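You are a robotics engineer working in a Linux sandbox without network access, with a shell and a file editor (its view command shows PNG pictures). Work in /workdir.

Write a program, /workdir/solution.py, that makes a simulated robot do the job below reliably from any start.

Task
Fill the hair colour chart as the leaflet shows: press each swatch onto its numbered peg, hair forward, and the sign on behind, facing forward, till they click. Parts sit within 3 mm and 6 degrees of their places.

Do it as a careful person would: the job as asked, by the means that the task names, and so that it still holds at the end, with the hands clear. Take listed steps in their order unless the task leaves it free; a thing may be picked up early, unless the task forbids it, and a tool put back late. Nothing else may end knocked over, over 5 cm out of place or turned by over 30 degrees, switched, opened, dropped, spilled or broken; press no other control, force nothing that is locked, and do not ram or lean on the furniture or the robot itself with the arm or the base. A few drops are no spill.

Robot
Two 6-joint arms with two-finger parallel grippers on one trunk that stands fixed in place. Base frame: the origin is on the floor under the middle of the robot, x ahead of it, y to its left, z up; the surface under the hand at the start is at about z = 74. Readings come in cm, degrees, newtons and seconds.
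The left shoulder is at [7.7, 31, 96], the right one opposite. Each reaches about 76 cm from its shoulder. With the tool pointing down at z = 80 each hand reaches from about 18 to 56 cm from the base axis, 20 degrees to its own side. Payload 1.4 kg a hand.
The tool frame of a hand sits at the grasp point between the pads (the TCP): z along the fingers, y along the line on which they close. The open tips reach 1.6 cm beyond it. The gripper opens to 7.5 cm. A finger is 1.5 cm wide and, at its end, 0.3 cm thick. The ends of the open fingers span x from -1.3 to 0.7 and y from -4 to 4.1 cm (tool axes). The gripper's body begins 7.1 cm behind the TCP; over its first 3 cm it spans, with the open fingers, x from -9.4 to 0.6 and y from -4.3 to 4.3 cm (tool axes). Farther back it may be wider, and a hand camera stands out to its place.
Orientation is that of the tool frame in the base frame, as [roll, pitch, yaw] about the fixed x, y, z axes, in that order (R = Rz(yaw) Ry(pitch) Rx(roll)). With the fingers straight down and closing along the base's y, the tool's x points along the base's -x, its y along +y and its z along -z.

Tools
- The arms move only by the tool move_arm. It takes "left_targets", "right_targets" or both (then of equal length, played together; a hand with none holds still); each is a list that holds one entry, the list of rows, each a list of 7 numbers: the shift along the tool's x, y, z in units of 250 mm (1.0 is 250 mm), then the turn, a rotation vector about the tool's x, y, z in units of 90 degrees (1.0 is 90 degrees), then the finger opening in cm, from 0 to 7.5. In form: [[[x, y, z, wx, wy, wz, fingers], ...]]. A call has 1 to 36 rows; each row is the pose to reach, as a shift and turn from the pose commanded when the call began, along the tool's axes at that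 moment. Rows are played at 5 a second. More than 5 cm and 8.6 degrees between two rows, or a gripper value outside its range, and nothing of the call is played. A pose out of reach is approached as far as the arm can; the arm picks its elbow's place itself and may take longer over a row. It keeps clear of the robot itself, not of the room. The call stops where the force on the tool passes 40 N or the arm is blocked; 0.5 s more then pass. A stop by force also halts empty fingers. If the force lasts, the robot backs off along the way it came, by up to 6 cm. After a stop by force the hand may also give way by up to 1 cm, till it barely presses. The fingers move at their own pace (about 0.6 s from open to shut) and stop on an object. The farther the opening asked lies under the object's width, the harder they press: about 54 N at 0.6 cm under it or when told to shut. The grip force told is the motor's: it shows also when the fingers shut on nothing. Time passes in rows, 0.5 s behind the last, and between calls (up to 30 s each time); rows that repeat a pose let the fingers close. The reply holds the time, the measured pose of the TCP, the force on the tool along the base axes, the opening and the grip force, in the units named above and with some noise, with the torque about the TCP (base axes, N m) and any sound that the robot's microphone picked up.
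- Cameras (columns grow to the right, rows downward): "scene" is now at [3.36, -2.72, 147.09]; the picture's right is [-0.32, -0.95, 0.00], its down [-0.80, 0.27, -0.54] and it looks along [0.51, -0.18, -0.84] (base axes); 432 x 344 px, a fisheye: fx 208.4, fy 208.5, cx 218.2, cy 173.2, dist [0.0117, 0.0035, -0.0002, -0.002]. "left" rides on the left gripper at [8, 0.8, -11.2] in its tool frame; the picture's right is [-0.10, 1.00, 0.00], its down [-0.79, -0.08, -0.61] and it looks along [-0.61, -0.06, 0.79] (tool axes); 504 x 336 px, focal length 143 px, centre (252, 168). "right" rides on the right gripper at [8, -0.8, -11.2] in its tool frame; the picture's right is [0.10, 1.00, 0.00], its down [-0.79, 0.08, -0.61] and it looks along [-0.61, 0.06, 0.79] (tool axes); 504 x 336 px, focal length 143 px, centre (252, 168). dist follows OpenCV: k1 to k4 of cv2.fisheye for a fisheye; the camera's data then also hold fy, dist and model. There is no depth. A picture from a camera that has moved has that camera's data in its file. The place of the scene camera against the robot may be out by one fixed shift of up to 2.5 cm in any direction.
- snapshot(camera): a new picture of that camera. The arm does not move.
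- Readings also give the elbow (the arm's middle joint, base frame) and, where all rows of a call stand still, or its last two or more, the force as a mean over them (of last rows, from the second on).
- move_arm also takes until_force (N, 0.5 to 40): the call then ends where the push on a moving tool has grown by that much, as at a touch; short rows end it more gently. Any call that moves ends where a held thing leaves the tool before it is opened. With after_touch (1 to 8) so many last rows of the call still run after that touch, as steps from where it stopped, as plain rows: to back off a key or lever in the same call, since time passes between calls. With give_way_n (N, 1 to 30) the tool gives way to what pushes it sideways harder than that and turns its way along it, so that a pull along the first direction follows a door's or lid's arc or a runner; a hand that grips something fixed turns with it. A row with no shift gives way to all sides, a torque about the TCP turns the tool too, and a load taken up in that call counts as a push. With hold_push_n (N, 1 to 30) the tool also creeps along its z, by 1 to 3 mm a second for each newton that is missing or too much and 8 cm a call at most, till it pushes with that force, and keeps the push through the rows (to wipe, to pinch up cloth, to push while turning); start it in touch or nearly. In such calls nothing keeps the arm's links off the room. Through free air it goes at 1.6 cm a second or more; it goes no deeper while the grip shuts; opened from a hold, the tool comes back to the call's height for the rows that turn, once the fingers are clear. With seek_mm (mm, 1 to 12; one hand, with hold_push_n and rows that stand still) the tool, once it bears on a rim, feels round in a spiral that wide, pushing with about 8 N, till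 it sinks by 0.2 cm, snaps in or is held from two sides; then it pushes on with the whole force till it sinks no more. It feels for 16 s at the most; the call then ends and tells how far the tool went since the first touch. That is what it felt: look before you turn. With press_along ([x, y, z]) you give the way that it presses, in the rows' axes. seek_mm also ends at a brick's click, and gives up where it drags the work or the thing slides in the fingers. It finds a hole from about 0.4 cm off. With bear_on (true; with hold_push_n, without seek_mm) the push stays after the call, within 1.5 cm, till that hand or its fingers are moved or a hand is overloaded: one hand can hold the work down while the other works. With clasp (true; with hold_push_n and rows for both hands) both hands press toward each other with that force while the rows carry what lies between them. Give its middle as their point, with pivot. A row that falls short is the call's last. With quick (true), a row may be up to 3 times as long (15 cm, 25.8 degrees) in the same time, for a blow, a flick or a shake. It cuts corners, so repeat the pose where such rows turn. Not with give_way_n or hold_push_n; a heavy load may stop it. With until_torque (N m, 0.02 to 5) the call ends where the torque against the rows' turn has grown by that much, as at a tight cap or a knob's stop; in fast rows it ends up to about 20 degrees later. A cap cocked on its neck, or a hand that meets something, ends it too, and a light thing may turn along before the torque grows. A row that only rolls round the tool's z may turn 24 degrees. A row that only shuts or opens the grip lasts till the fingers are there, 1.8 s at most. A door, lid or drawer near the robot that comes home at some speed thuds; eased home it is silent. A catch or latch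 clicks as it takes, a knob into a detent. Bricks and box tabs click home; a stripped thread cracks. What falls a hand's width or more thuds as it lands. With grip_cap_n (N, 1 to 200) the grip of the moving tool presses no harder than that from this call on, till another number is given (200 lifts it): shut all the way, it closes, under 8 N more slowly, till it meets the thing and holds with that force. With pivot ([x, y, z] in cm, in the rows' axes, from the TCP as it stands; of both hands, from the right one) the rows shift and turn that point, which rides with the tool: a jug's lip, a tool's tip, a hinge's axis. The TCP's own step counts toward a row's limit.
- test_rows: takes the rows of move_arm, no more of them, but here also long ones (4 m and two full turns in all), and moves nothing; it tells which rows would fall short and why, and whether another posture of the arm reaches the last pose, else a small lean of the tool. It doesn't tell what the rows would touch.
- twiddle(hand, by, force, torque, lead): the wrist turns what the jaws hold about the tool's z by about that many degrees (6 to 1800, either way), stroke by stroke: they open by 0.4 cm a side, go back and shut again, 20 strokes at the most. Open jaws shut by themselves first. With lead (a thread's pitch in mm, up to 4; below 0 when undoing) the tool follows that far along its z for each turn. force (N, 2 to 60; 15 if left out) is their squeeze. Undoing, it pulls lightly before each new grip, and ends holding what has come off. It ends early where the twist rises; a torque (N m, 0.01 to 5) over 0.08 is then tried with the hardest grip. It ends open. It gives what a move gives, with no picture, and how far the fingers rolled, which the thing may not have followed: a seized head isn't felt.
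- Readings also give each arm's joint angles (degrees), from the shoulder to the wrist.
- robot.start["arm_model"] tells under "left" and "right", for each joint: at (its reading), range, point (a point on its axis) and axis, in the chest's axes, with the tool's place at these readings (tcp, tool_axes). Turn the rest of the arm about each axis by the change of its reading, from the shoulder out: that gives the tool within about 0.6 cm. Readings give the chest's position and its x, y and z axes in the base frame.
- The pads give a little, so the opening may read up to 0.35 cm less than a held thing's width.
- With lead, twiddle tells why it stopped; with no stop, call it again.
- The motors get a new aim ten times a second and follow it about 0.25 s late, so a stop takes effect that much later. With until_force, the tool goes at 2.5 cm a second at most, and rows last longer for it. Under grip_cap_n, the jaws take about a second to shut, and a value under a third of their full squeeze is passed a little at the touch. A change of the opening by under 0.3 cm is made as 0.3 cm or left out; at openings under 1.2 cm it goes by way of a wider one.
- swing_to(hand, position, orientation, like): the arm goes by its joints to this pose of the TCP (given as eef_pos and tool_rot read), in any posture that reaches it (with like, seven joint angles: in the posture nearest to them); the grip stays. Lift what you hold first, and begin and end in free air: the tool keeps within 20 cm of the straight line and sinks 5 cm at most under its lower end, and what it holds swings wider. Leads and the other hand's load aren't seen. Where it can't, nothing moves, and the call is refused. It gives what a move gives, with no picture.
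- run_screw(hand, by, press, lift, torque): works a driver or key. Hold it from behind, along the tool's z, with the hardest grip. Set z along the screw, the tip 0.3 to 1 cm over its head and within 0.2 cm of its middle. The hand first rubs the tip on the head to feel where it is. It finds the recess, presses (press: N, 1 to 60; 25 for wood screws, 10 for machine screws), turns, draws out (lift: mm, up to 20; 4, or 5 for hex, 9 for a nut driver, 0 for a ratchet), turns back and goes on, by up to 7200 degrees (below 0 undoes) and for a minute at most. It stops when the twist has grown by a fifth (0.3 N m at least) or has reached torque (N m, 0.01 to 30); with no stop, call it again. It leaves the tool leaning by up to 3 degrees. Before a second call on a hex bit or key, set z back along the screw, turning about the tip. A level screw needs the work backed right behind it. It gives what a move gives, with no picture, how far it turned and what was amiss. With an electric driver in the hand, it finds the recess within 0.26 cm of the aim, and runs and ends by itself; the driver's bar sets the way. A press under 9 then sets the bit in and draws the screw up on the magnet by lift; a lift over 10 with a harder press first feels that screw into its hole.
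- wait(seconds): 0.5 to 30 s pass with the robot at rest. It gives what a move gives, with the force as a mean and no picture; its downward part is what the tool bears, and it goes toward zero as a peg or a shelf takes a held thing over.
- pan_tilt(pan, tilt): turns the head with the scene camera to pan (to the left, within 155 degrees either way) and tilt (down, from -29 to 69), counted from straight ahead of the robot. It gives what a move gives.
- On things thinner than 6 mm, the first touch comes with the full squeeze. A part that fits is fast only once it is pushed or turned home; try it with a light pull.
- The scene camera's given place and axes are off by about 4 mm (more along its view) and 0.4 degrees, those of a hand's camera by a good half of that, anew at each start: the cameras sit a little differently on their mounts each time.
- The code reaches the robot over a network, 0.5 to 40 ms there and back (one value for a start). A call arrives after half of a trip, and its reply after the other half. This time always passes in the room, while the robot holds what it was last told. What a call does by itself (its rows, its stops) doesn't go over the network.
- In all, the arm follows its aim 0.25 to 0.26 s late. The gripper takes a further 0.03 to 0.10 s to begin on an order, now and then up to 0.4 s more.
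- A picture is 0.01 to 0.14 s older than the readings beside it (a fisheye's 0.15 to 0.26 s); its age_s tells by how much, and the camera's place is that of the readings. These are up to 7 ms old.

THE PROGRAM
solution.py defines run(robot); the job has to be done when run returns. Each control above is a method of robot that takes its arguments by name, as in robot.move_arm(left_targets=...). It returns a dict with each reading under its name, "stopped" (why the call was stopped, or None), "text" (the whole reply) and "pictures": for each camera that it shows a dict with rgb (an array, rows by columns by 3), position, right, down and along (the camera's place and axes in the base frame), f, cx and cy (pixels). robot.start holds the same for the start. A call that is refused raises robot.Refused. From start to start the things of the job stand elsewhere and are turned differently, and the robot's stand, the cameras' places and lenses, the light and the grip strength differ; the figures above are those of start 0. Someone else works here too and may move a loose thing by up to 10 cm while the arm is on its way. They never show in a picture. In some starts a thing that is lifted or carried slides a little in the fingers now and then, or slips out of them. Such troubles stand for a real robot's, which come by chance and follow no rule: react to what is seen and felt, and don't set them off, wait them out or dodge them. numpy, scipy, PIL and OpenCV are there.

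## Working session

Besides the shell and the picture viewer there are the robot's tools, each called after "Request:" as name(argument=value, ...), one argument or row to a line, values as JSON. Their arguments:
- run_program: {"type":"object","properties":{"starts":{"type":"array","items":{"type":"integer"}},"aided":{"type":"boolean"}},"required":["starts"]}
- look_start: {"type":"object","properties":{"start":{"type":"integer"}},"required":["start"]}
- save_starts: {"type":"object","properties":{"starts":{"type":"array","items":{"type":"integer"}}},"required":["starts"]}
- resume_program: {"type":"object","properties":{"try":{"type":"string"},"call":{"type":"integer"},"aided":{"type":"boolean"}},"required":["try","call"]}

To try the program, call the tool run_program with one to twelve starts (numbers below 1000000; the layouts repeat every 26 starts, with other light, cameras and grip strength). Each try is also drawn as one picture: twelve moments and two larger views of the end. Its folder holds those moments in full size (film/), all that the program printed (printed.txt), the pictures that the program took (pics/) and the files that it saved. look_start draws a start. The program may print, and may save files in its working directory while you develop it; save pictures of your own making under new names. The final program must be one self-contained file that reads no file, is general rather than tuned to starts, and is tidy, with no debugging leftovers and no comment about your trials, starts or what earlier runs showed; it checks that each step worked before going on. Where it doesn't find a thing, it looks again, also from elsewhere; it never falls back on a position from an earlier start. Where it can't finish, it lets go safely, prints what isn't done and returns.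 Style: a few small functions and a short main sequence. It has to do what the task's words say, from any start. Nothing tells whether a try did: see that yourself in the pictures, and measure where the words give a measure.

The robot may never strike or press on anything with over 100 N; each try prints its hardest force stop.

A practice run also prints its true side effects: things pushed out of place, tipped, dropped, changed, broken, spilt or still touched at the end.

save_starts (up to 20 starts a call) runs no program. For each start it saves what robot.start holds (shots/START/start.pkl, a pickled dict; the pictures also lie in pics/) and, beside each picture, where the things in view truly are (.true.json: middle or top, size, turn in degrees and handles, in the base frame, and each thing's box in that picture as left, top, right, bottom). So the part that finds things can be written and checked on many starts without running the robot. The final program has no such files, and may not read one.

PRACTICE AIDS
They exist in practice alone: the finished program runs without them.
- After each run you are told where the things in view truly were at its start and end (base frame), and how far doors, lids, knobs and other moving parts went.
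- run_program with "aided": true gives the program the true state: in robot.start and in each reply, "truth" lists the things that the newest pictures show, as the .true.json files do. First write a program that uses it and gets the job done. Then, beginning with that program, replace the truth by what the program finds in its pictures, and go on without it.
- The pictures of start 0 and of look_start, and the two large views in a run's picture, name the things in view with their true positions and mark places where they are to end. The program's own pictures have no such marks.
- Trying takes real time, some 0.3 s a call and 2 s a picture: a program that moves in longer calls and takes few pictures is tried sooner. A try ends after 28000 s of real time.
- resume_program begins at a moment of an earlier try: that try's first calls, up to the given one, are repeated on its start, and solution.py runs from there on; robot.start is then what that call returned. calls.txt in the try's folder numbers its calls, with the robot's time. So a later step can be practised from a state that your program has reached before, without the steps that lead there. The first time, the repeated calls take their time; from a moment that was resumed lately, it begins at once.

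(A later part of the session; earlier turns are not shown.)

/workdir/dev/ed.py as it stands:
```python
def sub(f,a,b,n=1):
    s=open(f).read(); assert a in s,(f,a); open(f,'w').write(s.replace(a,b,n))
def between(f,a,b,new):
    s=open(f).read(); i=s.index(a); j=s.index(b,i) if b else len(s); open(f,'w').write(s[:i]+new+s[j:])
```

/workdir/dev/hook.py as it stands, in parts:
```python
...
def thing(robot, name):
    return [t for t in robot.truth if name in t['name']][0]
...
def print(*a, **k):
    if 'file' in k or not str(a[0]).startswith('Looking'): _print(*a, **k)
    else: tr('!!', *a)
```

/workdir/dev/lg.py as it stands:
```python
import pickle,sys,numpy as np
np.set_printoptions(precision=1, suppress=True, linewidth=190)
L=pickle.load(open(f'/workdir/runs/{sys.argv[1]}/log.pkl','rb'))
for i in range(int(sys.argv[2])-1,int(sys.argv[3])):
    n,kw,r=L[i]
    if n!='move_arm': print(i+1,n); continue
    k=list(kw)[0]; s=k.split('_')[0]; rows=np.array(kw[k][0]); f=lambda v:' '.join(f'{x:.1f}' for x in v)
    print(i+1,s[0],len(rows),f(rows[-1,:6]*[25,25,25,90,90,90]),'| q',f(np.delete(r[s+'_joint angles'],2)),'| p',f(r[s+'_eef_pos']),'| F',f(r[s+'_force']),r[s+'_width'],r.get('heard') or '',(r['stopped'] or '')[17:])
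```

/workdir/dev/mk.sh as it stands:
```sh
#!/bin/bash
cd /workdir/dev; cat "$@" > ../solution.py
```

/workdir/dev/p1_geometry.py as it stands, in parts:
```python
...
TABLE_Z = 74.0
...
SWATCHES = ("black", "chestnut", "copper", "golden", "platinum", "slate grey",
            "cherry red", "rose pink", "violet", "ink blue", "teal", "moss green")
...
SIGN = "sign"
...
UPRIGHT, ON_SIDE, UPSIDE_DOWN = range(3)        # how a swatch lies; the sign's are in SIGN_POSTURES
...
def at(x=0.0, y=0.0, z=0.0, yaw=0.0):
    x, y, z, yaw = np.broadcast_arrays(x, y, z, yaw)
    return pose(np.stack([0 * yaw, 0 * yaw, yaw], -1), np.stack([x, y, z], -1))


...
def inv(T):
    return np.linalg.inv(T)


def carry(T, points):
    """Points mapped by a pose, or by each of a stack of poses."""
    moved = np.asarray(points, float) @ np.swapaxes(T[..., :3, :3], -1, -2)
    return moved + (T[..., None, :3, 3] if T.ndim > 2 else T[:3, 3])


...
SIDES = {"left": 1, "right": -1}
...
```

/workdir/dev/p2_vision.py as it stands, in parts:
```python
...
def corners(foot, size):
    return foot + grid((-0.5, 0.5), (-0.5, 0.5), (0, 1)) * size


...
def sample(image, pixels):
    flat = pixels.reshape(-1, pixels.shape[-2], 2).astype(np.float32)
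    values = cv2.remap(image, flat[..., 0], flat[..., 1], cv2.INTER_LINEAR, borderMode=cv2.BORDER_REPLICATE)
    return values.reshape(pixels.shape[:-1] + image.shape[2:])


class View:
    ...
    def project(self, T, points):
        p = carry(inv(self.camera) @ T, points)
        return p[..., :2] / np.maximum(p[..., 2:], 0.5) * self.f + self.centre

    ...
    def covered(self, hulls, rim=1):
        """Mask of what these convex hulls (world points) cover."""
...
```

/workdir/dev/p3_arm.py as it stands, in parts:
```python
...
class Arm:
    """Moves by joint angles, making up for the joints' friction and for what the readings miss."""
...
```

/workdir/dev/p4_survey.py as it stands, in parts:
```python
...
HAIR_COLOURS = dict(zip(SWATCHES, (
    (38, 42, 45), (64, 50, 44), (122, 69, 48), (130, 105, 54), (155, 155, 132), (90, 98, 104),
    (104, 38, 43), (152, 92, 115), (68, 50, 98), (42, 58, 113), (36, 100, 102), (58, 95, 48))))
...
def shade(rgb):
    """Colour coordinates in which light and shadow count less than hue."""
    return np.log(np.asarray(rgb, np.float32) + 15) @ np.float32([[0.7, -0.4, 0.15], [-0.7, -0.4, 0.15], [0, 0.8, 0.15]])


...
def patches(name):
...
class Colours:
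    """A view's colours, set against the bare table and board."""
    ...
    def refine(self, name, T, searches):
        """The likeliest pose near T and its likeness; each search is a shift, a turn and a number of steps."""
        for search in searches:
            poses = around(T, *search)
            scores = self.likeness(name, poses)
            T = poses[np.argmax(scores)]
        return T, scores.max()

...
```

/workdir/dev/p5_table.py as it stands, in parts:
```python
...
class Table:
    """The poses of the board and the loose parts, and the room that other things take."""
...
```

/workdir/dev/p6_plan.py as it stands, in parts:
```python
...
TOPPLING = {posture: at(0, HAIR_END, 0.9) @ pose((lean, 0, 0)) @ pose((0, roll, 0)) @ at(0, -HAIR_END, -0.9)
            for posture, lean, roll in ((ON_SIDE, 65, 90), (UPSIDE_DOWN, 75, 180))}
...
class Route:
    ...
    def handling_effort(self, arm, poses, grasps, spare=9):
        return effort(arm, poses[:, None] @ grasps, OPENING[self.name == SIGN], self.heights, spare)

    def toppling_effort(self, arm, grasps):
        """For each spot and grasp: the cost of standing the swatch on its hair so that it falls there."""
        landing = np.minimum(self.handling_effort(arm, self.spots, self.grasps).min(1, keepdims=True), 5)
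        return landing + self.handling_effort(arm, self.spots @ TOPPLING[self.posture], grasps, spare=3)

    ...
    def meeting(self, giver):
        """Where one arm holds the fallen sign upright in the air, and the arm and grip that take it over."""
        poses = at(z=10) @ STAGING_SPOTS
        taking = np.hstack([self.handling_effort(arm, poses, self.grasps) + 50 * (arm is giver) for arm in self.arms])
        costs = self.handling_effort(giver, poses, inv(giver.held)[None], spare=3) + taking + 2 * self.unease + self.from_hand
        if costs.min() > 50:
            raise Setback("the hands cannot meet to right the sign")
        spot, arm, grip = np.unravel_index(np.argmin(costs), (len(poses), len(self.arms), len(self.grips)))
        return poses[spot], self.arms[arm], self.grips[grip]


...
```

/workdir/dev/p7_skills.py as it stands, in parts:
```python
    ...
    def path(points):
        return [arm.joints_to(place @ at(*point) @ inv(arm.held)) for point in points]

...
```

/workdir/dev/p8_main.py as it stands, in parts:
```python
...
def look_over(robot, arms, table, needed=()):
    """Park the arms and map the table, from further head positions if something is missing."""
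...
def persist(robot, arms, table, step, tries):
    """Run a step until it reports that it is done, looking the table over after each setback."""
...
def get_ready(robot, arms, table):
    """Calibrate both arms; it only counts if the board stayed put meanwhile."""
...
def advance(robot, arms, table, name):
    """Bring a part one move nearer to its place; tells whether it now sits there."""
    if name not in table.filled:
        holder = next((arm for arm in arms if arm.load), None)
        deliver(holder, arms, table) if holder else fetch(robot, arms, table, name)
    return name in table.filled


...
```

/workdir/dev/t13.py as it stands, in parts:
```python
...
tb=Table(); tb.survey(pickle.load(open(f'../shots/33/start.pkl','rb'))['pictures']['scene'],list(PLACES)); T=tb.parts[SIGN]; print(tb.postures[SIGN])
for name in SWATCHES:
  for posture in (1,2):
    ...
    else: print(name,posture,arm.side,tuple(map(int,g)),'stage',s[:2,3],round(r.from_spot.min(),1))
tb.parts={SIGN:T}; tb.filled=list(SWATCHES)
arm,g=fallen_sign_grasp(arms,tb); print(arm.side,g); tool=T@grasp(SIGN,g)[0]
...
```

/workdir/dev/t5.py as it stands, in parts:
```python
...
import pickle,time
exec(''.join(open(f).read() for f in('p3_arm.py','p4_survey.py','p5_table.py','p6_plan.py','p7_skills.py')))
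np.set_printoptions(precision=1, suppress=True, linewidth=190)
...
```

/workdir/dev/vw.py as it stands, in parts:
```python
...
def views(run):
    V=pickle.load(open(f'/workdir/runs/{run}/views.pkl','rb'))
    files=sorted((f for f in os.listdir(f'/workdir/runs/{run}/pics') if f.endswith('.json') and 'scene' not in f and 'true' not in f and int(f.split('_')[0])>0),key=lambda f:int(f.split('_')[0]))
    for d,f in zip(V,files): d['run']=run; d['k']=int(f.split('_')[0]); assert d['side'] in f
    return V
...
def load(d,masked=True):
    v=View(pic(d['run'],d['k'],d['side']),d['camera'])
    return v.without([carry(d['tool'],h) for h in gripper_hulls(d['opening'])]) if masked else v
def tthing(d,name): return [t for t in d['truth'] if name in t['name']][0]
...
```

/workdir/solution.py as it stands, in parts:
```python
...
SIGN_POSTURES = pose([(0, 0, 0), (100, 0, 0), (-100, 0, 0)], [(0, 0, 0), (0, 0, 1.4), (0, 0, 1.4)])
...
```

```bash
cd /workdir/dev; python3 - <<'E'
from ed import *
sub('p6_plan.py','''        landing = np.minimum(self.handling_effort(arm, self.spots, self.grasps).min(1, keepdims=True), 5)
        return landing + self''','''        landing = self.handling_effort(arm, self.spots, self.grasps).min(1) + 0.02 * np.abs(self.spots[:, 0, 3] - 38)
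        return landing[:, None] + self''')
sub('t13.py',"tb.parts={SIGN:T}; tb","T=at(72.2,-18,TABLE_Z,60)@at(y=3.3)@SIGN_POSTURES[1]; tb.parts={SIGN:T}; tb")
sub('t13.py',"for name in SWATCHES:","for name in SWATCHES[:4]:")
E
python3 t13.py; grep -E "POSTURE|PICK" ../runs/025_start33/trace.txt | head
```

```text
0
black 1 left (0, 0, 30, 0, 0, 0) stage [ 27. -12.] 1.4
black 2 left (0, 0, 30, 0, 0, 0) stage [ 27. -12.] 1.6
chestnut 1 right (0, 0, 25, 0, 0, 0) stage [27. -9.] 1.4
chestnut 2 right (0, 0, 25, 0, 0, 0) stage [27. -9.] 1.6
copper 1 left (0, 0, 5, 0, 0, 0) stage [33. 21.] 1.4
copper 2 left (0, 0, 5, 0, 0, 0) stage [33. 21.] 1.6
golden 1 right (0, 0, -25, 0, 0, 0) topple [ 39. -27.] [-21.  28. 130.  25. -67. -67.] 0.2
golden 2 right (0, 0, 5, 0, 0, 0) stage [27.  0.] 1.6
right Grip(along=np.int64(0), flip=0, tilt=40, lean=np.float64(-30.0), skew=0, side=np.float64(1.0))
left -6 0 -25 [ 33. -30.] 0 [-54.  80.  59. -50.  61. -90.] (0, 0, 0) [  0.  11. 110.  58.  -0.   0.]
left -6 0 0 [ 39. -33.] 0 [-55.  78.  65. -54.  35. -90.] (0, 0, 0) [-5. 24. 93. 63. -0. -5.]
left -6 0 40 [ 30. -36.] -60 [-55.  78.  63. -53.  55. -90.] (0, 0, 0) [-21.   4. 118.  57.   0.  39.]
left -6 180 -25 [ 30. -42.] -60 [-60.  82.  53. -47.  65.  90.] (0, 0, 0) [-31.  10. 112.  58.   0.  29.]
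left -6 180 0 [ 33. -39.] -30 [-61.  79.  62. -52.  59.  90.] (0, 0, 0) [-20.  14. 106.  59.   0.  10.]
left -6 180 40 [ 33. -39.] 30 [-69.  83.  52. -47.  31.  90.] (0, 0, 0) [-12.  12. 109.  58.  -0. -42.]
left 0 0 -25 [ 33. -36.] 30 [-58.  80.  58. -50.  27. -90.] (0, 0, 0) [ -7.  11. 111.  58.  -0. -37.]
left 0 0 0 [ 33. -33.] 0 [-55.  78.  65. -54.  35. -90.] (0, 0, 0) [ -5.  12. 109.  58.  -0.  -5.]
left 0 0 40 [ 30. -30.] -60 [-52.  81.  57. -49.  58. -90.] (0, 0, 0) [ -8.   1. 121.  57.   0.  52.]
left 0 180 -25 [ 33. -39.] -30 [-64.  80.  58. -50.  31.  90.] (0, 0, 0) [-20.  14. 106.  59.   0.  10.]
left 0 180 0 [ 33. -39.] 0 [-66.  79.  60. -51.  24.  90.] (0, 0, 0) [-16.  14. 106.  59.  -0. -16.]
left 0 180 40 [ 33. -39.] 30 [-63.  81.  56. -49.  37.  90.] (0, 0, 0) [-12.  12. 109.  58.  -0. -42.]
left 6 0 -25 [ 33. -36.] 30 [-52.  82.  55. -48.  33. -90.] (0, 0, 0) [ -7.  11. 111.  58.  -0. -37.]
left 6 0 0 [ 33. -39.] 30 [-61.  78.  63. -53.  -1. -90.] (0, 0, 0) [-12.  12. 109.  58.  -0. -42.]
left 6 0 40 [ 30. -21.] -60 [-47.  79.  62. -52.  63. -90.] (0, 0, 0) [ 11.   2. 121.  57.   0.  71.]
left 6 180 -25 [ 33. -36.] 0 [-67.  79.  61. -51.  -2.  90.] (0, 0, 0) [-11.  13. 108.  58.  -0. -11.]
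left 6 180 0 [ 33. -39.] 30 [-70.  80.  59. -50. -10.  90.] (0, 0, 0) [-12.  12. 109.  58.  -0. -42.]
left 6 180 40 [ 30. -42.] 60 [-72.  75.  70. -56.  -2.  90.] (0, 0, 0) [-17.   3. 119.  57.  -0. -77.]
right -6 0 -25 [33. 24.] -150 [ 52.  67.  90. -69. -43. -90.] (0, 180, 0) [ -7.  11. 111.  58.  -0. -37.]
right -6 0 0 [33. 27.] 180 [ 54.  67.  91. -69. -36. -90.] (0, 180, 0) [ -5.  12. 109.  58.  -0.  -5.]
right -6 0 40 [30. 36.] 120 [ 70.  67.  92. -70.  -0. -90.] (0, 180, 0) [  5.   1. 122.  57.   0.  65.]
right -6 180 -25 [33. 24.] 150 [ 43.  66.  93. -71. -42.  90.] (0, 180, 0) [-15.  12. 109.  58.   0.  15.]
right -6 180 0 [33. 18.] 180 [ 38.  67.  92. -70. -52.  90.] (0, 180, 0) [-21.  16. 104.  59.  -0. -21.]
right -6 180 40 [30. 15.] -120 [ 42.  71.  81. -63. -68.  90.] (0, 180, 0) [-23.   5. 117.  57.  -0. -83.]
right 0 0 -25 [33. 30.] -150 [ 60.  67.  92. -70. -35. -90.] (0, 180, 0) [  4.  10. 111.  58.  -0. -26.]
right 0 0 0 [33. 30.] 180 [ 62.  66.  93. -71. -28. -90.] (0, 180, 0) [ -0.  11. 110.  58.   0.   0.]
right 0 0 40 [33. 30.] 120 [ 70.  66.  94. -71.  -0. -90.] (0, 180, 0) [ -7.   7. 115.  57.   0.  53.]
right 0 180 -25 [33. 27.] 150 [ 52.  67.  90. -69. -33.  90.] (0, 180, 0) [-10.  11. 110.  58.   0.  20.]
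right 0 180 0 [33. 24.] 180 [ 49.  66.  93. -71. -41.  90.] (0, 180, 0) [-11.  13. 108.  58.  -0. -11.]
right 0 180 40 [30. 18.] -120 [ 43.  66.  94. -71. -67.  90.] (0, 180, 0) [-17.   3. 119.  57.  -0. -77.]
right 6 0 -25 [30. 36.] -120 [ 57.  72.  79. -62. -68. -90.] (0, 180, 0) [ 21.   4. 118.  57.  -0. -39.]
right 6 0 0 [33. 30.] -150 [ 55.  66.  93. -71. -65. -90.] (0, 180, 0) [  4.  10. 111.  58.  -0. -26.]
right 6 0 40 [33. 30.] 150 [ 65.  68.  90. -68. -35. -90.] (0, 180, 0) [ -4.  10. 111.  58.   0.  26.]
right 6 180 -25 [33. 21.] 180 [ 48.  68.  89. -68. -67.  90.] (0, 180, 0) [-16.  14. 106.  59.  -0. -16.]
right 6 180 0 [39. 24.] 180 [ 49.  66.  93. -71. -41.  90.] (0, 180, 0) [-9. 25. 91. 63. -0. -9.]
right 6 180 40 [30. 27.] -120 [ 49.  67.  92. -70. -61.  90.] (0, 180, 0) [  2.   1. 122.  57.  -0. -58.]
81 PICK chestnut right (0, 0, 25, 0, 0, 0)
98 PICK chestnut right (0, 180, 5, 0, 0, 0)
126 PICK ink blue right (0, 0, 25, 0, 0, 0)
147 PICK ink blue left (0, 180, 15, 0, 0, 0)
182 PICK sign right (-2, 0, 15, -35, 0, 0)
185  part ['0.74/72', '0.98/80', '0.31/42'] [-0.2  -0.17  0.91  1.63] POSTURE1 true[ 72.2 -18.   71.4  60. ] tilt 100
185 PICK sign right (0, 0, 35, -30, 0, 1)
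188  part ['0.63/103', '0.98/83', '0.42/40'] [ 1.08 -0.1  -0.27  0.09] POSTURE1 true[ 72.2 -18.   71.4  60. ] tilt 100
210 PICK sign left (0, 180, 5, 0, 0, 1)
213  part ['0.54/66', '0.94/110', '0.51/44'] [ 0.39 -0.06  1.07 -0.03] POSTURE1 true[ 37.7  25.7  71.9 129. ] tilt 86
```

```bash
cd /workdir/dev; python3 - <<'E'
from ed import *
sub('p6_plan.py','''        costs = self.handling_effort(giver, poses, inv(giver.held)[None], spare=3) + taking + 2 * self.unease + self.from_hand
''','''        giving = self.handling_effort(giver, poses, inv(giver.held)[None], spare=3)
        costs = giving + 0.03 * np.abs(poses[:, 1:2, 3]) + taking + 2 * self.unease + self.from_hand
''')
sub('t13.py',"for name in SWATCHES[:4]:","for name in SWATCHES[:0]:")
E
python3 t13.py | awk 'NR%3==0'
cat > ex9.py <<'E'
def run(robot):
    arms, table = [Arm(robot, side) for side in SIDES], Table()
    persist(robot, arms, table, lambda: get_ready(robot, arms, table), 4)
    if robot.start['truth'] and thing(robot, 'sign')['tilt'] > 50:
        for name in ('chestnut', 'ink blue', SIGN):
            persist(robot, arms, table, lambda: advance(robot, arms, table, name), 10)
    else:
        for i, name in enumerate(('black', 'slate grey', 'golden', 'teal')):
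            SAB[name] = (UPSIDE_DOWN, UPSIDE_DOWN, ON_SIDE, ON_SIDE)[i]
            persist(robot, arms, table, lambda: advance(robot, arms, table, name), 20)
    look_over(robot, arms, table)
SAB = {}; _find_part = find_part; _topple = topple
def find_part(view, table, name):
    _find_part(view, table, name)
    if name in SAB: table.postures[name] = UPSIDE_DOWN if SAB[name] == UPSIDE_DOWN else 3
TOPPLING[3] = TOPPLING[ON_SIDE]
def topple(arm, table, spot):
    SAB.pop(arm.load, None); _topple(arm, table, spot)
E
./mk.sh p[1-8]_*.py ex9.py hook.py
```

```text
left -6 0 -25 [45. -9.] 120 [-61.  66.  93. -71. -66. -90.] (0, 0, 0) [ 34.  40.  67.  72.  -0. -86.]
left -6 180 -25 [48. -6.] 60 [-65.  67.  90. -69. -60.  90.] (0, 0, 15) [ 29.  45.  57.  63.  -8. -30.]
left 0 0 -25 [48. -3.] 30 [-18.  66.  95. -72.  67. -90.] (0, 0, 15) [33. 50. 50. 65.  1.  3.]
left 0 180 -25 [48. -9.] 60 [-61.  67.  92. -70. -56.  90.] (0, 0, 15) [ 26.  41.  64.  61.  -8. -33.]
left 6 0 -25 [45. -6.] 30 [-17.  68.  88. -67.  68. -90.] (0, 0, 15) [32. 37. 71. 56.  0.  2.]
left 6 180 -25 [45. -9.] -30 [-29.  66.  93. -71.  66.  90.] (0, 0, 15) [29. 36. 72. 62. 13. 58.]
right -6 0 -25 [45.  9.] -150 [ 29.  66.  93. -71. -66. -90.] (0, 180, 15) [-29.  36.  72.  62. -13. -58.]
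right -6 180 -25 [45.  6.] 150 [ 17.  68.  88. -67. -68.  90.] (0, 180, 15) [-32.  37.  71.  56.  -0.  -2.]
right 0 0 -25 [48.  9.] 120 [ 61.  67.  92. -70.  56. -90.] (0, 180, 15) [-26.  41.  64.  61.   8.  33.]
right 0 180 -25 [48.  3.] 150 [ 18.  66.  95. -72. -67.  90.] (0, 180, 15) [-33.  50.  50.  65.  -1.  -3.]
right 6 0 -25 [48.  6.] 120 [ 65.  67.  90. -69.  60. -90.] (0, 180, 15) [-29.  45.  57.  63.   8.  30.]
right 6 180 -25 [45.  9.] 60 [ 61.  66.  93. -71.  66.  90.] (0, 180, 0) [-34.  40.  67.  72.   0.  86.]
```

Request:
run_program(
  starts=[33,1],
  aided=true,
)

```text
start 33: the program ran to its end; ended at 468 s after 277 calls; force stops 0; side effects: none; picture: runs/026_start33/film.png
truly, at the start (base frame, cm): colour chart board middle [44.9, -0.1, 75.1], turned 94.0 degrees; rose pink hair swatch middle [45.6, 22.5, 74.9], turned -79.0 degrees; copper hair swatch middle [40.7, 28.0, 74.9], turned -96.0 degrees; teal hair swatch middle [43.7, 33.6, 74.9], turned -80.0 degrees; platinum hair swatch middle [60.4, 21.0, 74.9], turned -106.0 degrees; cherry red hair swatch middle [61.0, 28.0, 74.9], turned -94.0 degrees; black hair swatch middle [62.0, 39.0, 74.9], turned -102.0 degrees; moss green hair swatch middle [47.4, -20.9, 74.9], turned -65.0 degrees; golden hair swatch middle [39.7, -28.1, 74.9], turned -101.0 degrees; violet hair swatch middle [36.7, -36.6, 74.9], turned -86.0 degrees; chestnut hair swatch middle [58.4, -22.2, 74.9], turned -102.0 degrees; ink blue hair swatch middle [59.1, -28.4, 74.9], turned -98.0 degrees; slate grey hair swatch middle [48.5, -37.1, 74.9], turned -127.0 degrees; hair colour sign middle [72.2, -18.0, 74.8], turned 60.0 degrees
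truly, at the end (base frame, cm): colour chart board middle [44.9, -0.1, 75.1], turned 94.0 degrees; rose pink hair swatch middle [45.6, 22.5, 74.9], turned -79.0 degrees; copper hair swatch middle [40.7, 28.0, 74.9], turned -96.0 degrees; teal hair swatch middle [43.7, 33.6, 74.9], turned -80.0 degrees; platinum hair swatch middle [60.4, 21.0, 74.9], turned -106.0 degrees; cherry red hair swatch middle [61.0, 28.0, 74.9], turned -94.0 degrees; black hair swatch middle [62.0, 39.0, 74.9], turned -102.0 degrees; moss green hair swatch middle [47.4, -20.9, 74.9], turned -65.0 degrees; golden hair swatch middle [39.7, -28.1, 74.9], turned -101.0 degrees; violet hair swatch middle [36.7, -36.6, 74.9], turned -86.0 degrees; chestnut hair swatch middle [42.5, -7.7, 76.3], turned 95.0 degrees; ink blue hair swatch middle [51.1, 2.9, 76.3], turned 95.0 degrees; slate grey hair swatch middle [48.5, -37.1, 74.9], turned -127.0 degrees; hair colour sign middle [35.0, -0.9, 78.8], turned 94.0 degrees

start 1: the program ran to its end; ended at 1110 s after 638 calls; force stops 0; side effects: none; picture: runs/026_start1/film.png
truly, at the start (base frame, cm): colour chart board middle [53.0, -5.5, 75.1], turned -87.0 degrees; rose pink hair swatch middle [43.7, 17.1, 74.9], turned -77.0 degrees; copper hair swatch middle [47.5, 22.6, 74.9], turned -89.0 degrees; teal hair swatch middle [37.9, 27.6, 74.9], turned -78.0 degrees; platinum hair swatch middle [54.7, 14.3, 74.9], turned -93.0 degrees; cherry red hair swatch middle [66.4, 17.9, 74.9], turned -67.0 degrees; black hair swatch middle [58.2, 26.1, 74.9], turned -3.0 degrees; moss green hair swatch middle [46.5, -26.1, 74.9], turned -97.0 degrees; golden hair swatch middle [36.5, -25.7, 74.9], turned -101.0 degrees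; violet hair swatch middle [35.9, -34.6, 74.9], turned 177.0 degrees; chestnut hair swatch middle [58.5, -26.3, 74.9], turned -89.0 degrees; ink blue hair swatch middle [53.9, -33.8, 74.9], turned -61.0 degrees; slate grey hair swatch middle [53.7, -44.6, 74.9], turned -64.0 degrees; hair colour sign middle [67.5, -32.0, 77.4], turned -107.0 degrees
truly, at the end (base frame, cm): colour chart board middle [45.9, -7.9, 75.1], turned -88.0 degrees; rose pink hair swatch middle [43.7, 17.1, 74.9], turned -77.0 degrees; copper hair swatch middle [47.5, 22.6, 74.9], turned -89.0 degrees; teal hair swatch middle [39.8, -15.4, 76.3], turned -88.0 degrees; platinum hair swatch middle [54.7, 14.3, 74.9], turned -93.0 degrees; cherry red hair swatch middle [66.4, 17.9, 74.9], turned -67.0 degrees; black hair swatch middle [48.5, 4.5, 76.3], turned -89.0 degrees; moss green hair swatch middle [46.5, -26.1, 74.9], turned -97.0 degrees; golden hair swatch middle [39.7, -40.0, 74.5], turned 21.0 degrees; violet hair swatch middle [35.9, -34.6, 74.9], turned 177.0 degrees; chestnut hair swatch middle [58.5, -26.3, 74.9], turned -89.0 degrees; ink blue hair swatch middle [53.9, -33.8, 74.9], turned -61.0 degrees; slate grey hair swatch middle [49.3, -20.1, 76.3], turned -87.0 degrees; hair colour sign middle [67.5, -32.0, 77.4], turned -107.0 degrees
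```

```bash
cd /workdir
grep -E "PICK|ROLL|part |survey|!!|STAGE|PRESS" runs/026_start33/trace.txt | tail -18 | cut -c1-220; echo; grep -E "PICK|ROLL|POSTURE|survey|!!|STAGE|PRESS|SETBACK" runs/026_start1/trace.txt | cut -c1-220
```

```text
145 STAGE ink blue [27.  3.] 0
153 PICK ink blue left (0, 180, 15, 0, 0, 0)
157  part ['1.00/30', '0.83/20'] [ 1.24  0.02 -0.01  0.12]  
181  PRESS 1 calls 5 [ 0.52 -0.39  0.05  0.11  0.13  0.04]
185 PICK sign right (-2, 0, 15, -35, 0, 0)
188  part ['0.76/65', '0.97/76', '0.29/38'] [-0.5   0.2   0.74  1.6 ] POSTURE1 true[ 72.2 -18.   71.4  60. ] tilt 100
188 PICK sign right (0, 0, 35, -30, 0, 1)
191  part ['0.61/97', '0.98/82', '0.46/40'] [ 1.26 -0.01 -0.24  0.16] POSTURE1 true[ 72.2 -18.   71.4  60. ] tilt 100
204 ROLL handover [48.  9. 84.] 60 [ 64.  67.  91. -71.  60. -90.] [-31.  46.  58.  73.   3.  89.]
205 PICK sign left (0, 180, 0, 0, 0, 0)
210  part ['0.90/136', '0.57/55', '0.53/49'] [-0.16  0.63 -0.08 -0.2 ]  
222 !! Looking again: the right arm was stopped: stopped in row 19 (right hand): the arm was blocked (hand on the other arm); the commanded pose is now the measured one
235 survey [44.08 -0.5 ] 94 missing ['sign'] tilted [('hair c', [28.7, 39.5, 79.8], 26)] off []
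239 STAGE sign [27.  0.] 90
244 PICK sign left (0, 180, 0, 0, 0, 0)
247  part ['0.97/156', '0.51/48', '0.55/51'] [-0.23  0.72  0.04  0.12]  
269  PRESS 1 calls 4 [ 0.1  -0.03 -0.01  0.02  0.04  0.08]
277 survey [44.07 -0.5 ] 94 missing [] tilted [] off []

7 survey [52.78 -5.85] -87 missing [] tilted [] off ['black']
81 survey [52.78 -5.85] -87 missing [] tilted [] off ['black']
112 survey [45.7  -8.25] -88 missing [] tilted [] off ['black']
112 PICK black left (0, 0, 15, 0, 0, 0)
116  part ['1.00/30', '0.96/23'] [16.24  0.14  0.13 -0.01] POSTURE2 true[58.35 28.92 74.   -3.  ] tilt 0
116 PICK black left (0, 180, 30, 0, 10, 0)
121  part ['1.00/30', '0.92/22'] [ 0.08 -0.01 -0.12 -0.04] POSTURE2 true[58.35 28.92 74.   -3.  ] tilt 0
130 ROLL black 2 [36. 42. 74.] 30 [ 48.  61. 102.  61.  66. -40.]
141 survey [45.7  -8.25] -88 missing [] tilted [('black ', [35.9, 43.4, 74.5], 170)] off ['black']
141 PICK black left (0, 0, 15, 0, 0, 0)
144  part ['0.80/24', '0.75/18'] [ 6.73 -0.21  0.35  0.15] POSTURE2 true[ 35.22  40.66  73.6  166.  ] tilt 170
144 PICK black left (0, 0, 5, 0, 0, 0)
147  part ['1.00/30', '0.75/18'] [ 2.25  0.09 -0.06  0.1 ] POSTURE2 true[ 35.22  40.66  73.6  166.  ] tilt 170
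156 STAGE black [30. 12.] -30
161 PICK black left (0, 180, 30, 0, 0, 0)
165 PICK black left (0, 0, 15, 0, 0, 0)
169  part ['0.83/25', '0.75/18'] [-1.38  0.07  0.45  0.13] POSTURE2 true[ 27.29   7.96  73.6  150.  ] tilt 170
169 PICK black left (0, 180, 30, 0, 0, 0)
173  part ['0.70/21', '0.50/12'] [ 3.22 -0.07 -0.37 -0.13] POSTURE2 true[ 27.29   7.96  73.6  150.  ] tilt 170
182 ROLL black 2 [36. 42. 74.] 30 [ 48.  61. 102.  61.  66. -40.]
193 survey [45.71 -8.25] -88 missing [] tilted [('black ', [33.7, 38.9, 74.5], 170)] off ['black']
193 PICK black left (0, 0, 15, 0, 0, 0)
196  part ['0.83/25', '0.79/19'] [12.45 -0.35 -0.13  0.2 ] POSTURE2 true[  35.24   36.53   73.6  -147.  ] tilt 170
196 PICK black left (0, 180, 30, 0, 0, 0)
200  part ['0.70/21', '0.38/9'] [ 0.63  0.01 -0.25 -0.18] POSTURE2 true[  35.24   36.53   73.6  -147.  ] tilt 170
209 ROLL black 2 [36. 42. 74.] 30 [ 48.  61. 102.  61.  66. -40.]
212   SETBACK in topple the left arm was stopped: stopped in row 2 (left hand): the arm was blocked; the commanded pose is now the measured one share 0.70/21
212 !! Looking again: the left arm was stopped: stopped in row 2 (left hand): the arm was blocked; the commanded pose is now the measured one
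219 survey [45.7  -8.25] -88 missing ['black'] tilted [('black ', [25.6, 49.8, 93.2], 141)] off []
219 ROLL black 2 [36. 42. 74.] 30 [ 48.  61. 102.  61.  66. -40.]
229 survey [45.71 -8.25] -88 missing [] tilted [] off []
229 PICK black left (0, 0, 15, 0, -10, 0)
253  PRESS 1 calls 4 [ 0.54 -0.26 -0.2   0.01  0.25 -0.  ]
257 PICK slate grey right (0, 0, 15, 0, 0, 0)
260  part ['1.00/30', '0.96/23'] [ 7.95 -0.32 -0.31  0.03] POSTURE2 true[ 56.23 -43.36  74.   -64.  ] tilt 0
260 PICK slate grey right (0, 0, 15, 0, 0, 0)
263  part ['1.00/30', '1.00/24'] [-0.69  0.03 -0.05  0.02] POSTURE2 true[ 56.23 -43.36  74.   -64.  ] tilt 0
272 STAGE slate grey [ 27. -21.] 0
279 PICK slate grey left (0, 180, 30, 0, 0, 0)
283  part ['1.00/30', '0.92/22'] [-0.6  -0.11 -0.1   0.03] POSTURE2 true[ 27.05 -20.68  74.    -1.  ] tilt 0
292 ROLL slate grey 2 [36. 42. 74.] 30 [ 48.  61. 102.  62.  67. -40.]
303 survey [45.71 -8.25] -88 missing [] tilted [('slate ', [37.5, 42.9, 75.4], 90)] off ['slate grey']
303 PICK slate grey left (0, 0, 5, 0, 0, 0)
306  part ['0.33/10', '1.00/24'] [-3.87 -0.18  0.1  -0.09] POSTURE1 true[ 39.87  44.44  74.5  -57.  ] tilt 90
306 PICK slate grey left (0, 180, 25, 0, 0, 0)
310  part ['0.37/11', '1.00/24'] [ 0.29 -0.07 -0.34  0.  ] POSTURE1 true[ 39.87  44.44  74.5  -57.  ] tilt 90
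319 ROLL slate grey 1 [39. 36. 74.] 120 [ 44.  48. 115.  19.  67. -57.]
329 survey [45.71 -8.26] -88 missing [] tilted [] off []
329 PICK slate grey left (0, 180, 5, 0, 0, 0)
341 STAGE slate grey [ 30. -12.] 0
349 PICK slate grey right (0, 0, 5, 0, 0, 0)
372  PRESS 1 calls 4 [ 0.11 -0.14  0.05  0.06 -0.06  0.01]
374 PICK golden right (0, 0, 15, 0, 0, 0)
377  part ['1.00/30', '0.75/18'] [ 0.35 -0.04 -0.08  0.02] POSTURE3 true[  39.27  -26.24   74.   -101.  ] tilt 0
377 PICK golden right (0, 0, -25, 8, 0, 0)
380  part ['1.00/30', '0.92/22'] [-0.22  0.03 -0.13  0.1 ] POSTURE3 true[  39.27  -26.24   74.   -101.  ] tilt 0
389 ROLL golden 3 [ 45. -42.  74.] -150 [-36.  31. 129.  -7. -63. -34.]
398 survey [45.71 -8.25] -88 missing [] tilted [('golden', [39.7, -40.0, 74.5], 170)] off ['golden']
398 PICK golden right (0, 0, 15, 0, 0, 0)
401  part ['0.90/27', '0.75/18'] [-9.    0.43 -0.71  0.26] POSTURE2 true[ 38.69 -37.37  73.6   21.  ] tilt 170
401 PICK golden right (0, 0, 5, 0, 0, 0)
404   SETBACK in find_part the golden is not where it was share 0.75/18
404 !! Looking again: the golden is not where it was
411 survey [45.71 -8.24] -88 missing [] tilted [('golden', [39.7, -40.0, 74.5], 170)] off ['golden']
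411 PICK golden right (0, 0, 5, 0, 0, 0)
414   SETBACK in find_part the golden is not where it was share 0.79/414
414 !! Looking again: the golden is not where it was
421 survey [45.71 -8.25] -88 missing [] tilted [('golden', [39.7, -40.0, 74.5], 170)] off ['golden']
421 PICK golden right (0, 0, 5, 0, 0, 0)
424   SETBACK in find_part the golden is not where it was share 0.78/411
424 !! Looking again: the golden is not where it was
431 survey [45.7  -8.25] -88 missing [] tilted [('golden', [39.7, -40.0, 74.5], 170)] off ['golden']
431 PICK golden right (0, 0, 5, 0, 0, 0)
434   SETBACK in find_part the golden is not where it was share 0.77/406
434 !! Looking again: the golden is not where it was
441 survey [45.71 -8.25] -88 missing [] tilted [('golden', [39.7, -40.0, 74.5], 170)] off ['golden']
441 PICK golden right (0, 0, 5, 0, 0, 0)
444   SETBACK in find_part the golden is not where it was share 0.77/404
444 !! Looking again: the golden is not where it was
451 survey [45.7  -8.26] -88 missing [] tilted [('golden', [39.7, -40.0, 74.5], 170)] off ['golden']
451 PICK golden right (0, 0, 5, 0, 0, 0)
454   SETBACK in find_part the golden is not where it was share 0.78/411
454 !! Looking again: the golden is not where it was
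461 survey [45.71 -8.26] -88 missing [] tilted [('golden', [39.7, -40.0, 74.5], 170)] off ['golden']
461 PICK golden right (0, 0, 5, 0, 0, 0)
464   SETBACK in find_part the golden is not where it was share 0.79/416
464 !! Looking again: the golden is not where it was
471 survey [45.71 -8.26] -88 missing [] tilted [('golden', [39.7, -40.0, 74.5], 170)] off ['golden']
471 PICK golden right (0, 0, 5, 0, 0, 0)
474   SETBACK in find_part the golden is not where it was share 0.77/402
474 !! Looking again: the golden is not where it was
481 survey [45.71 -8.26] -88 missing [] tilted [('golden', [39.7, -40.0, 74.5], 170)] off ['golden']
481 PICK golden right (0, 0, 5, 0, 0, 0)
484   SETBACK in find_part the golden is not where it was share 0.77/402
484 !! Looking again: the golden is not where it was
491 survey [45.71 -8.26] -88 missing [] tilted [('golden', [39.7, -40.0, 74.5], 170)] off ['golden']
491 PICK golden right (0, 0, 5, 0, 0, 0)
494   SETBACK in find_part the golden is not where it was share 0.78/409
494 !! Looking again: the golden is not where it was
501 survey [45.7  -8.25] -88 missing [] tilted [('golden', [39.7, -40.0, 74.5], 170)] off ['golden']
501 PICK golden right (0, 0, 5, 0, 0, 0)
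504   SETBACK in find_part the golden is not where it was share 0.78/410
504 !! Looking again: the golden is not where it was
511 survey [45.71 -8.26] -88 missing [] tilted [('golden', [39.7, -40.0, 74.5], 170)] off ['golden']
511 PICK golden right (0, 0, 5, 0, 0, 0)
514   SETBACK in find_part the golden is not where it was share 0.78/409
514 !! Looking again: the golden is not where it was
521 survey [45.71 -8.25] -88 missing [] tilted [('golden', [39.7, -40.0, 74.5], 170)] off ['golden']
521 PICK golden right (0, 0, 5, 0, 0, 0)
524   SETBACK in find_part the golden is not where it was share 0.78/409
524 !! Looking again: the golden is not where it was
531 survey [45.71 -8.26] -88 missing [] tilted [('golden', [39.7, -40.0, 74.5], 170)] off ['golden']
531 PICK golden right (0, 0, 5, 0, 0, 0)
534   SETBACK in find_part the golden is not where it was share 0.78/411
534 !! Looking again: the golden is not where it was
541 survey [45.71 -8.26] -88 missing [] tilted [('golden', [39.7, -40.0, 74.5], 170)] off ['golden']
541 PICK golden right (0, 0, 5, 0, 0, 0)
544   SETBACK in find_part the golden is not where it was share 0.76/400
544 !! Looking again: the golden is not where it was
551 survey [45.71 -8.25] -88 missing [] tilted [('golden', [39.7, -40.0, 74.5], 170)] off ['golden']
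551 PICK golden right (0, 0, 5, 0, 0, 0)
554   SETBACK in find_part the golden is not where it was share 0.78/407
554 !! Looking again: the golden is not where it was
561 survey [45.71 -8.26] -88 missing [] tilted [('golden', [39.7, -40.0, 74.5], 170)] off ['golden']
561 PICK teal left (0, 0, 5, 0, 0, 0)
564  part ['1.00/30', '0.79/19'] [ 0.1  -0.31  0.14 -0.1 ] POSTURE3 true[ 40.66  28.19  74.   -78.  ] tilt 0
564 PICK teal left (0, 0, -25, 0, 0, 0)
567  part ['1.00/30', '0.79/19'] [ 0.49  0.05 -0.07  0.02] POSTURE3 true[ 40.66  28.19  74.   -78.  ] tilt 0
576 ROLL teal 3 [39. 27. 74.] -120 [-32.  35. 119.  49. -63. -93.]
585 survey [45.71 -8.25] -88 missing [] tilted [('golden', [39.7, -40.0, 74.5], 170)] off ['golden']
585 PICK teal left (0, 0, 5, 0, 0, 0)
597 STAGE teal [ 30. -12.] -150
605 PICK teal right (0, 0, 5, 0, 0, 0)
631  PRESS 1 calls 5 [ 0.22  0.08  0.07 -0.06  0.03 -0.05]
638 survey [45.7  -8.26] -88 missing [] tilted [('golden', [39.7, -40.0, 74.5], 170)] off ['golden']
```

```bash
cd /workdir/dev; cat t1.py t15.py; python3 lg.py 026_start1 205 213; python3 t1.py 50 026_start1:144,173,200,401,404,414 && echo ok
```

```text
from vw import *
# t1.py half run:n,n ...
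ims=[]; half=int(sys.argv[1])
for a in sys.argv[2:]:
  run,ns=a.split(':'); ns=[int(n) for n in ns.split(',')]
  for d in views(run):
    if d['n'] in ns:
        v=load(d); name=d['load'] or d['name']
        if name is None: continue
        T=d['tool']@d['held'] if d['load'] else d['parts'][name]; E=part_edges(name,v.eye(T))
        ims.append(crop(v,T,[(T,E,(255,0,0))],half,380/(2*half+1),f"{run[4:]} {d['n']} {name}",gain=1.3))
sheet(ims,4)
from vw import *
import glob,collections
F=[]; _f=View.fit
def fit(s,*a,**k): r=_f(s,*a,**k); F.append(r); return r
View.fit=fit
S=[]
for f in sorted(glob.glob('/workdir/runs/02[03]_*/views.pkl')):
    run=f.split('/')[3]
    for d in views(run):
        if d['by']=='find_part':
            tb=Table(); tb.board=d['board']; tb.parts=dict(d['parts']); n=d['name']
            if n!=SIGN and d['n']%3: continue
            try: T,p=find_part(load(d),tb,n)
            except Setback as e: print(run,d['n'],e); continue
            if n==SIGN: print(run[4:],[f'{x.share:.2f}' for x in F[-3:]],p,end=' | ')
            else:
                S.append((F[-2].share,F[-1].share))
                if p: print(run,d['n'],n,p,S[-1],tthing(d,n)['tilt'])
S=np.array(S); print(len(S),np.percentile(S[:,0],[0,5,50]),np.percentile(S[:,1],[50,95,100]),np.sort(S[:,1]-S[:,0])[-5:])
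205 l 2 0.8 -0.1 1.5 0.0 0.0 0.1 | q -34.5 21.2 135.2 21.0 61.0 -92.3 | p 31.5 42.4 76.5 | F -0.7 -0.7 0.6 4.4  
206 l 4 -0.3 0.3 -0.3 -0.6 -0.3 0.5 | q -34.4 21.2 135.2 21.0 61.0 -92.2 | p 31.6 42.4 76.5 | F 0.5 0.2 -0.8 2.55  
207 l 1 -0.0 0.0 0.0 0.0 -0.0 0.0 | q -34.3 21.2 135.2 21.0 61.0 -92.2 | p 31.6 42.3 76.5 | F -0.5 -0.5 0.5 2.55  
208 snapshot
209 l 3 -2.1 0.6 -3.3 -0.3 -0.0 0.6 | q -34.0 14.4 133.3 29.6 60.9 -91.9 | p 31.6 42.1 80.0 | F -0.1 1.4 -1.6 2.55  
210 l 36 -7.2 -2.8 -3.2 45.3 -7.1 -131.8 | q -46.5 39.7 113.9 61.8 33.6 6.9 | p 31.6 36.4 86.4 | F 0.4 -1.5 0.8 2.55  
211 l 16 -5.8 -2.6 0.4 8.4 7.2 -40.8 | q -48.2 55.6 103.8 64.3 24.1 40.3 | p 36.6 39.7 84.0 | F -0.3 -0.6 0.5 2.55  
212 l 2 -3.2 0.1 0.7 0.6 -0.1 0.9 | q -48.4 59.6 102.4 61.9 24.1 40.0 | p 36.5 39.8 81.9 | F 0.1 -0.8 0.1 2.55  (left hand): the arm was blocked; the commanded pose is now the measured one
213 l 4 0.0 -0.0 0.0 0.0 -0.0 0.0 | q -48.4 59.6 102.4 61.8 24.1 40.0 | p 36.5 39.8 81.9 | F 0.3 -0.2 -0.3 2.55  
ok
```

View /tmp/a.png

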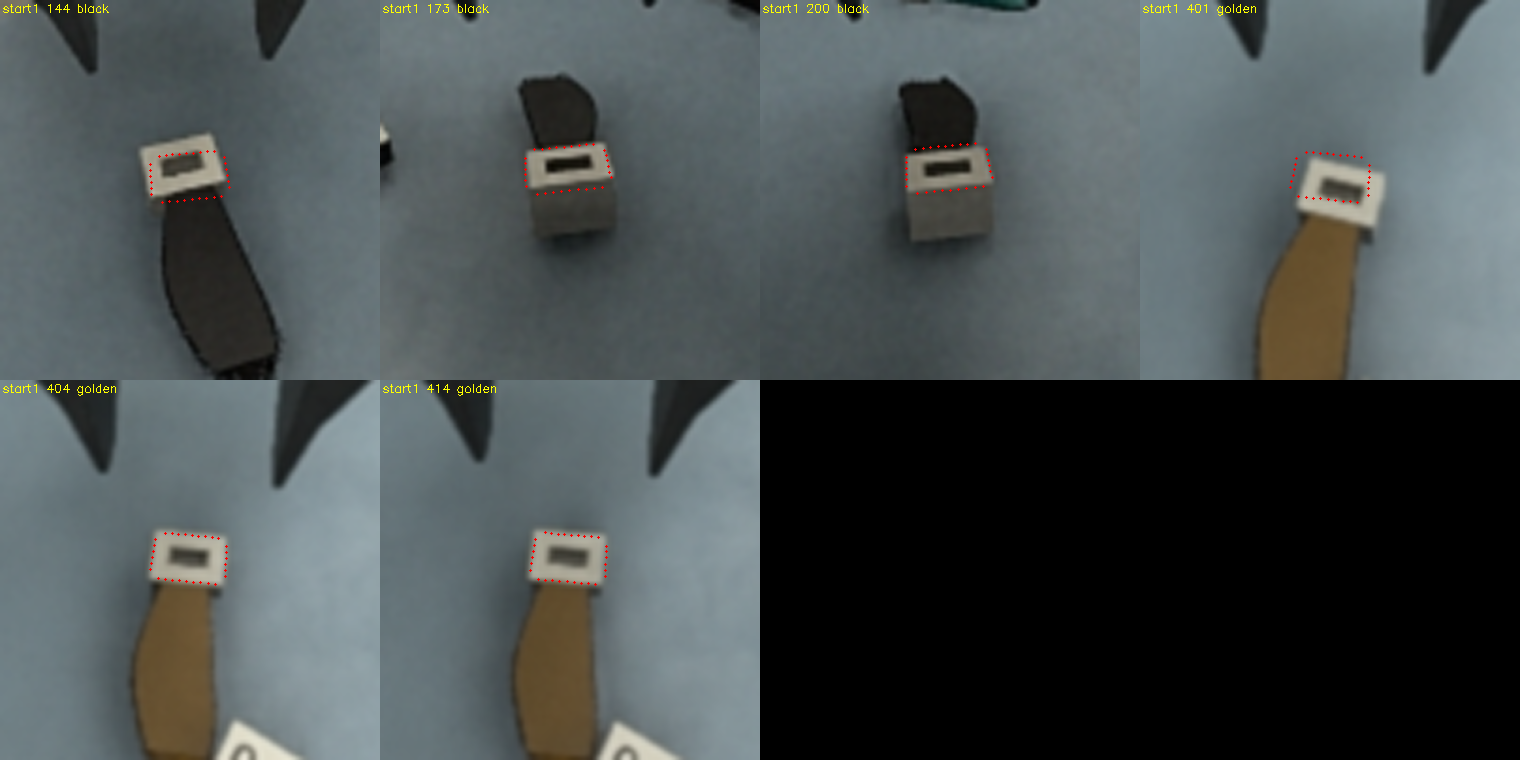

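```bash
cd /workdir/dev; cat > t17.py <<'E'
from vw import *
for run in ('026_start1','025_start1','024_start1'):
  if not os.path.exists(f'/workdir/runs/{run}/views.pkl'): continue
  for d in views(run):
    if d['by']=='find_part' and d['name']!=SIGN and (d['n']<420 or d['n']>560):
        name=d['name']; view=load(d); T=d['parts'][name]; near=copy.copy(view)
        near.hidden = view.hidden | 1 - view.covered([carry(T, corners((0, 0, 0), (22, 22, 0)))], 15)
        c=Colours(near,d['board']); T2,score=c.refine(name, T, ((3, 30, 6), (0.5, 6, 3)))
        seen=np.median(sample(c.layers, view.project(T2, patches(name)[-12:, :3]))[:, :3], axis=0)
        ds=sorted((round(float(np.linalg.norm(seen-shade(HAIR_COLOURS[o]))),2),o) for o in SWATCHES)
        print(run,d['n'],name,tthing(d,name)['tilt'],round(score,2),seen-shade(HAIR_COLOURS[name]),ds[:3])
E
ls ../runs | tail -8; python3 t17.py
```

```text
023_start15
023_start16
023_start17
023_start9
025_start33
025_start4
026_start1
026_start33
```

```bash
cd /workdir/dev; sed -i "s/d\['by'\]=='find_part' and/d['by']=='pick' and not d['load'] and d['tool'][2,3]>81 and/; s/('026_start1','025_start1','024_start1')/('026_start1','025_start4')/" t17.py; python3 t17.py
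```

```text
026_start1 116 black 0 0.46 [ 0.03 -0.06 -0.07] [(0.09, 'black'), (0.27, 'chestnut'), (0.38, 'slate grey')]
026_start1 121 black 0 0.35 [ 0.01 -0.04 -0.01] [(0.05, 'black'), (0.27, 'chestnut'), (0.32, 'slate grey')]
026_start1 144 black 170 0.58 [ 0.03 -0.05  0.02] [(0.06, 'black'), (0.25, 'chestnut'), (0.29, 'slate grey')]
026_start1 147 black 170 0.61 [ 0.02 -0.04  0.05] [(0.07, 'black'), (0.25, 'chestnut'), (0.26, 'slate grey')]
026_start1 165 black 170 0.4 [ 0.   -0.02  0.01] [(0.03, 'black'), (0.28, 'chestnut'), (0.3, 'slate grey')]
026_start1 169 black 170 0.53 [ 0.02 -0.04  0.06] [(0.07, 'black'), (0.25, 'chestnut'), (0.26, 'slate grey')]
026_start1 173 black 170 0.4 [ 0.02 -0.04  0.03] [(0.05, 'black'), (0.26, 'chestnut'), (0.28, 'slate grey')]
026_start1 196 black 170 0.63 [ 0.02 -0.04  0.  ] [(0.05, 'black'), (0.26, 'chestnut'), (0.31, 'slate grey')]
026_start1 200 black 170 0.28 [ 0.01 -0.04 -0.1 ] [(0.11, 'black'), (0.31, 'chestnut'), (0.41, 'slate grey')]
026_start1 232 black 0 0.48 [ 0.04 -0.06 -0.06] [(0.09, 'black'), (0.26, 'chestnut'), (0.38, 'slate grey')]
026_start1 260 slate grey 0 0.37 [ 0.01 -0.    0.  ] [(0.01, 'slate grey'), (0.25, 'platinum'), (0.31, 'black')]
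026_start1 263 slate grey 0 0.37 [ 0.01 -0.01 -0.01] [(0.01, 'slate grey'), (0.25, 'platinum'), (0.3, 'black')]
026_start1 283 slate grey 0 0.25 [ 0.   -0.   -0.04] [(0.04, 'slate grey'), (0.27, 'black'), (0.28, 'platinum')]
026_start1 306 slate grey 90 0.27 [-0.02  0.02 -0.12] [(0.12, 'slate grey'), (0.19, 'black'), (0.34, 'chestnut')]
026_start1 310 slate grey 90 0.19 [-0.01  0.01 -0.08] [(0.09, 'slate grey'), (0.22, 'black'), (0.32, 'platinum')]
026_start1 332 slate grey 0 0.38 [ 0.  -0.  -0.1] [(0.1, 'slate grey'), (0.21, 'black'), (0.32, 'chestnut')]
026_start1 352 slate grey 0 0.41 [ 0.01 -0.    0.  ] [(0.01, 'slate grey'), (0.25, 'platinum'), (0.31, 'black')]
026_start1 377 golden 0 0.52 [ 0.02 -0.08 -0.04] [(0.09, 'golden'), (0.26, 'copper'), (0.47, 'chestnut')]
026_start1 380 golden 0 0.64 [ 0.01 -0.07 -0.02] [(0.07, 'golden'), (0.26, 'copper'), (0.47, 'chestnut')]
026_start1 401 golden 170 0.33 [-0.03  0.18 -0.1 ] [(0.2, 'golden'), (0.22, 'chestnut'), (0.25, 'copper')]
026_start1 404 golden 170 0.27 [-0.04  0.21 -0.1 ] [(0.19, 'chestnut'), (0.24, 'golden'), (0.28, 'copper')]
026_start1 414 golden 170 0.28 [-0.04  0.22 -0.1 ] [(0.19, 'chestnut'), (0.24, 'golden'), (0.28, 'copper')]
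026_start1 564 teal 0 0.49 [-0.09  0.05 -0.03] [(0.11, 'teal'), (0.51, 'ink blue'), (0.7, 'black')]
026_start1 567 teal 0 0.58 [-0.08  0.05 -0.03] [(0.1, 'teal'), (0.51, 'ink blue'), (0.69, 'slate grey')]
026_start1 588 teal 0 0.54 [-0.07  0.04 -0.03] [(0.08, 'teal'), (0.49, 'ink blue'), (0.67, 'slate grey')]
026_start1 608 teal 0 0.55 [-0.03  0.03 -0.02] [(0.05, 'teal'), (0.47, 'ink blue'), (0.64, 'slate grey')]
025_start4 84 black 0 0.42 [ 0.03 -0.06 -0.06] [(0.08, 'black'), (0.27, 'chestnut'), (0.37, 'slate grey')]
025_start4 110 black 0 0.49 [-0.01  0.01 -0.04] [(0.05, 'black'), (0.33, 'chestnut'), (0.35, 'slate grey')]
025_start4 139 chestnut 0 0.46 [ 0.06 -0.08 -0.04] [(0.11, 'chestnut'), (0.29, 'copper'), (0.38, 'cherry red')]
025_start4 164 chestnut 0 0.59 [ 0.02 -0.03 -0.02] [(0.04, 'chestnut'), (0.33, 'black'), (0.34, 'copper')]
025_start4 182 chestnut 0 0.44 [ 0.   -0.   -0.11] [(0.11, 'chestnut'), (0.3, 'black'), (0.41, 'copper')]
025_start4 210 copper 0 0.52 [ 0.04 -0.04 -0.03] [(0.06, 'copper'), (0.27, 'golden'), (0.29, 'cherry red')]
025_start4 235 copper 90 0.25 [-0.06  0.12 -0.13] [(0.18, 'copper'), (0.21, 'chestnut'), (0.29, 'cherry red')]
025_start4 258 copper 170 0.42 [ 0.   -0.03 -0.19] [(0.2, 'copper'), (0.31, 'cherry red'), (0.35, 'golden')]
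025_start4 281 copper 170 0.4 [ 0.01 -0.04 -0.2 ] [(0.2, 'copper'), (0.32, 'cherry red'), (0.36, 'golden')]
025_start4 305 copper 170 0.41 [-0.01 -0.   -0.2 ] [(0.2, 'copper'), (0.31, 'cherry red'), (0.34, 'chestnut')]
025_start4 328 copper 170 0.41 [ 0.01 -0.04 -0.2 ] [(0.2, 'copper'), (0.32, 'cherry red'), (0.36, 'golden')]
025_start4 352 copper 170 0.42 [ 0.   -0.03 -0.19] [(0.19, 'copper'), (0.31, 'cherry red'), (0.35, 'golden')]
025_start4 385 copper 170 0.4 [ 0.   -0.03 -0.2 ] [(0.2, 'copper'), (0.32, 'cherry red'), (0.35, 'golden')]
```

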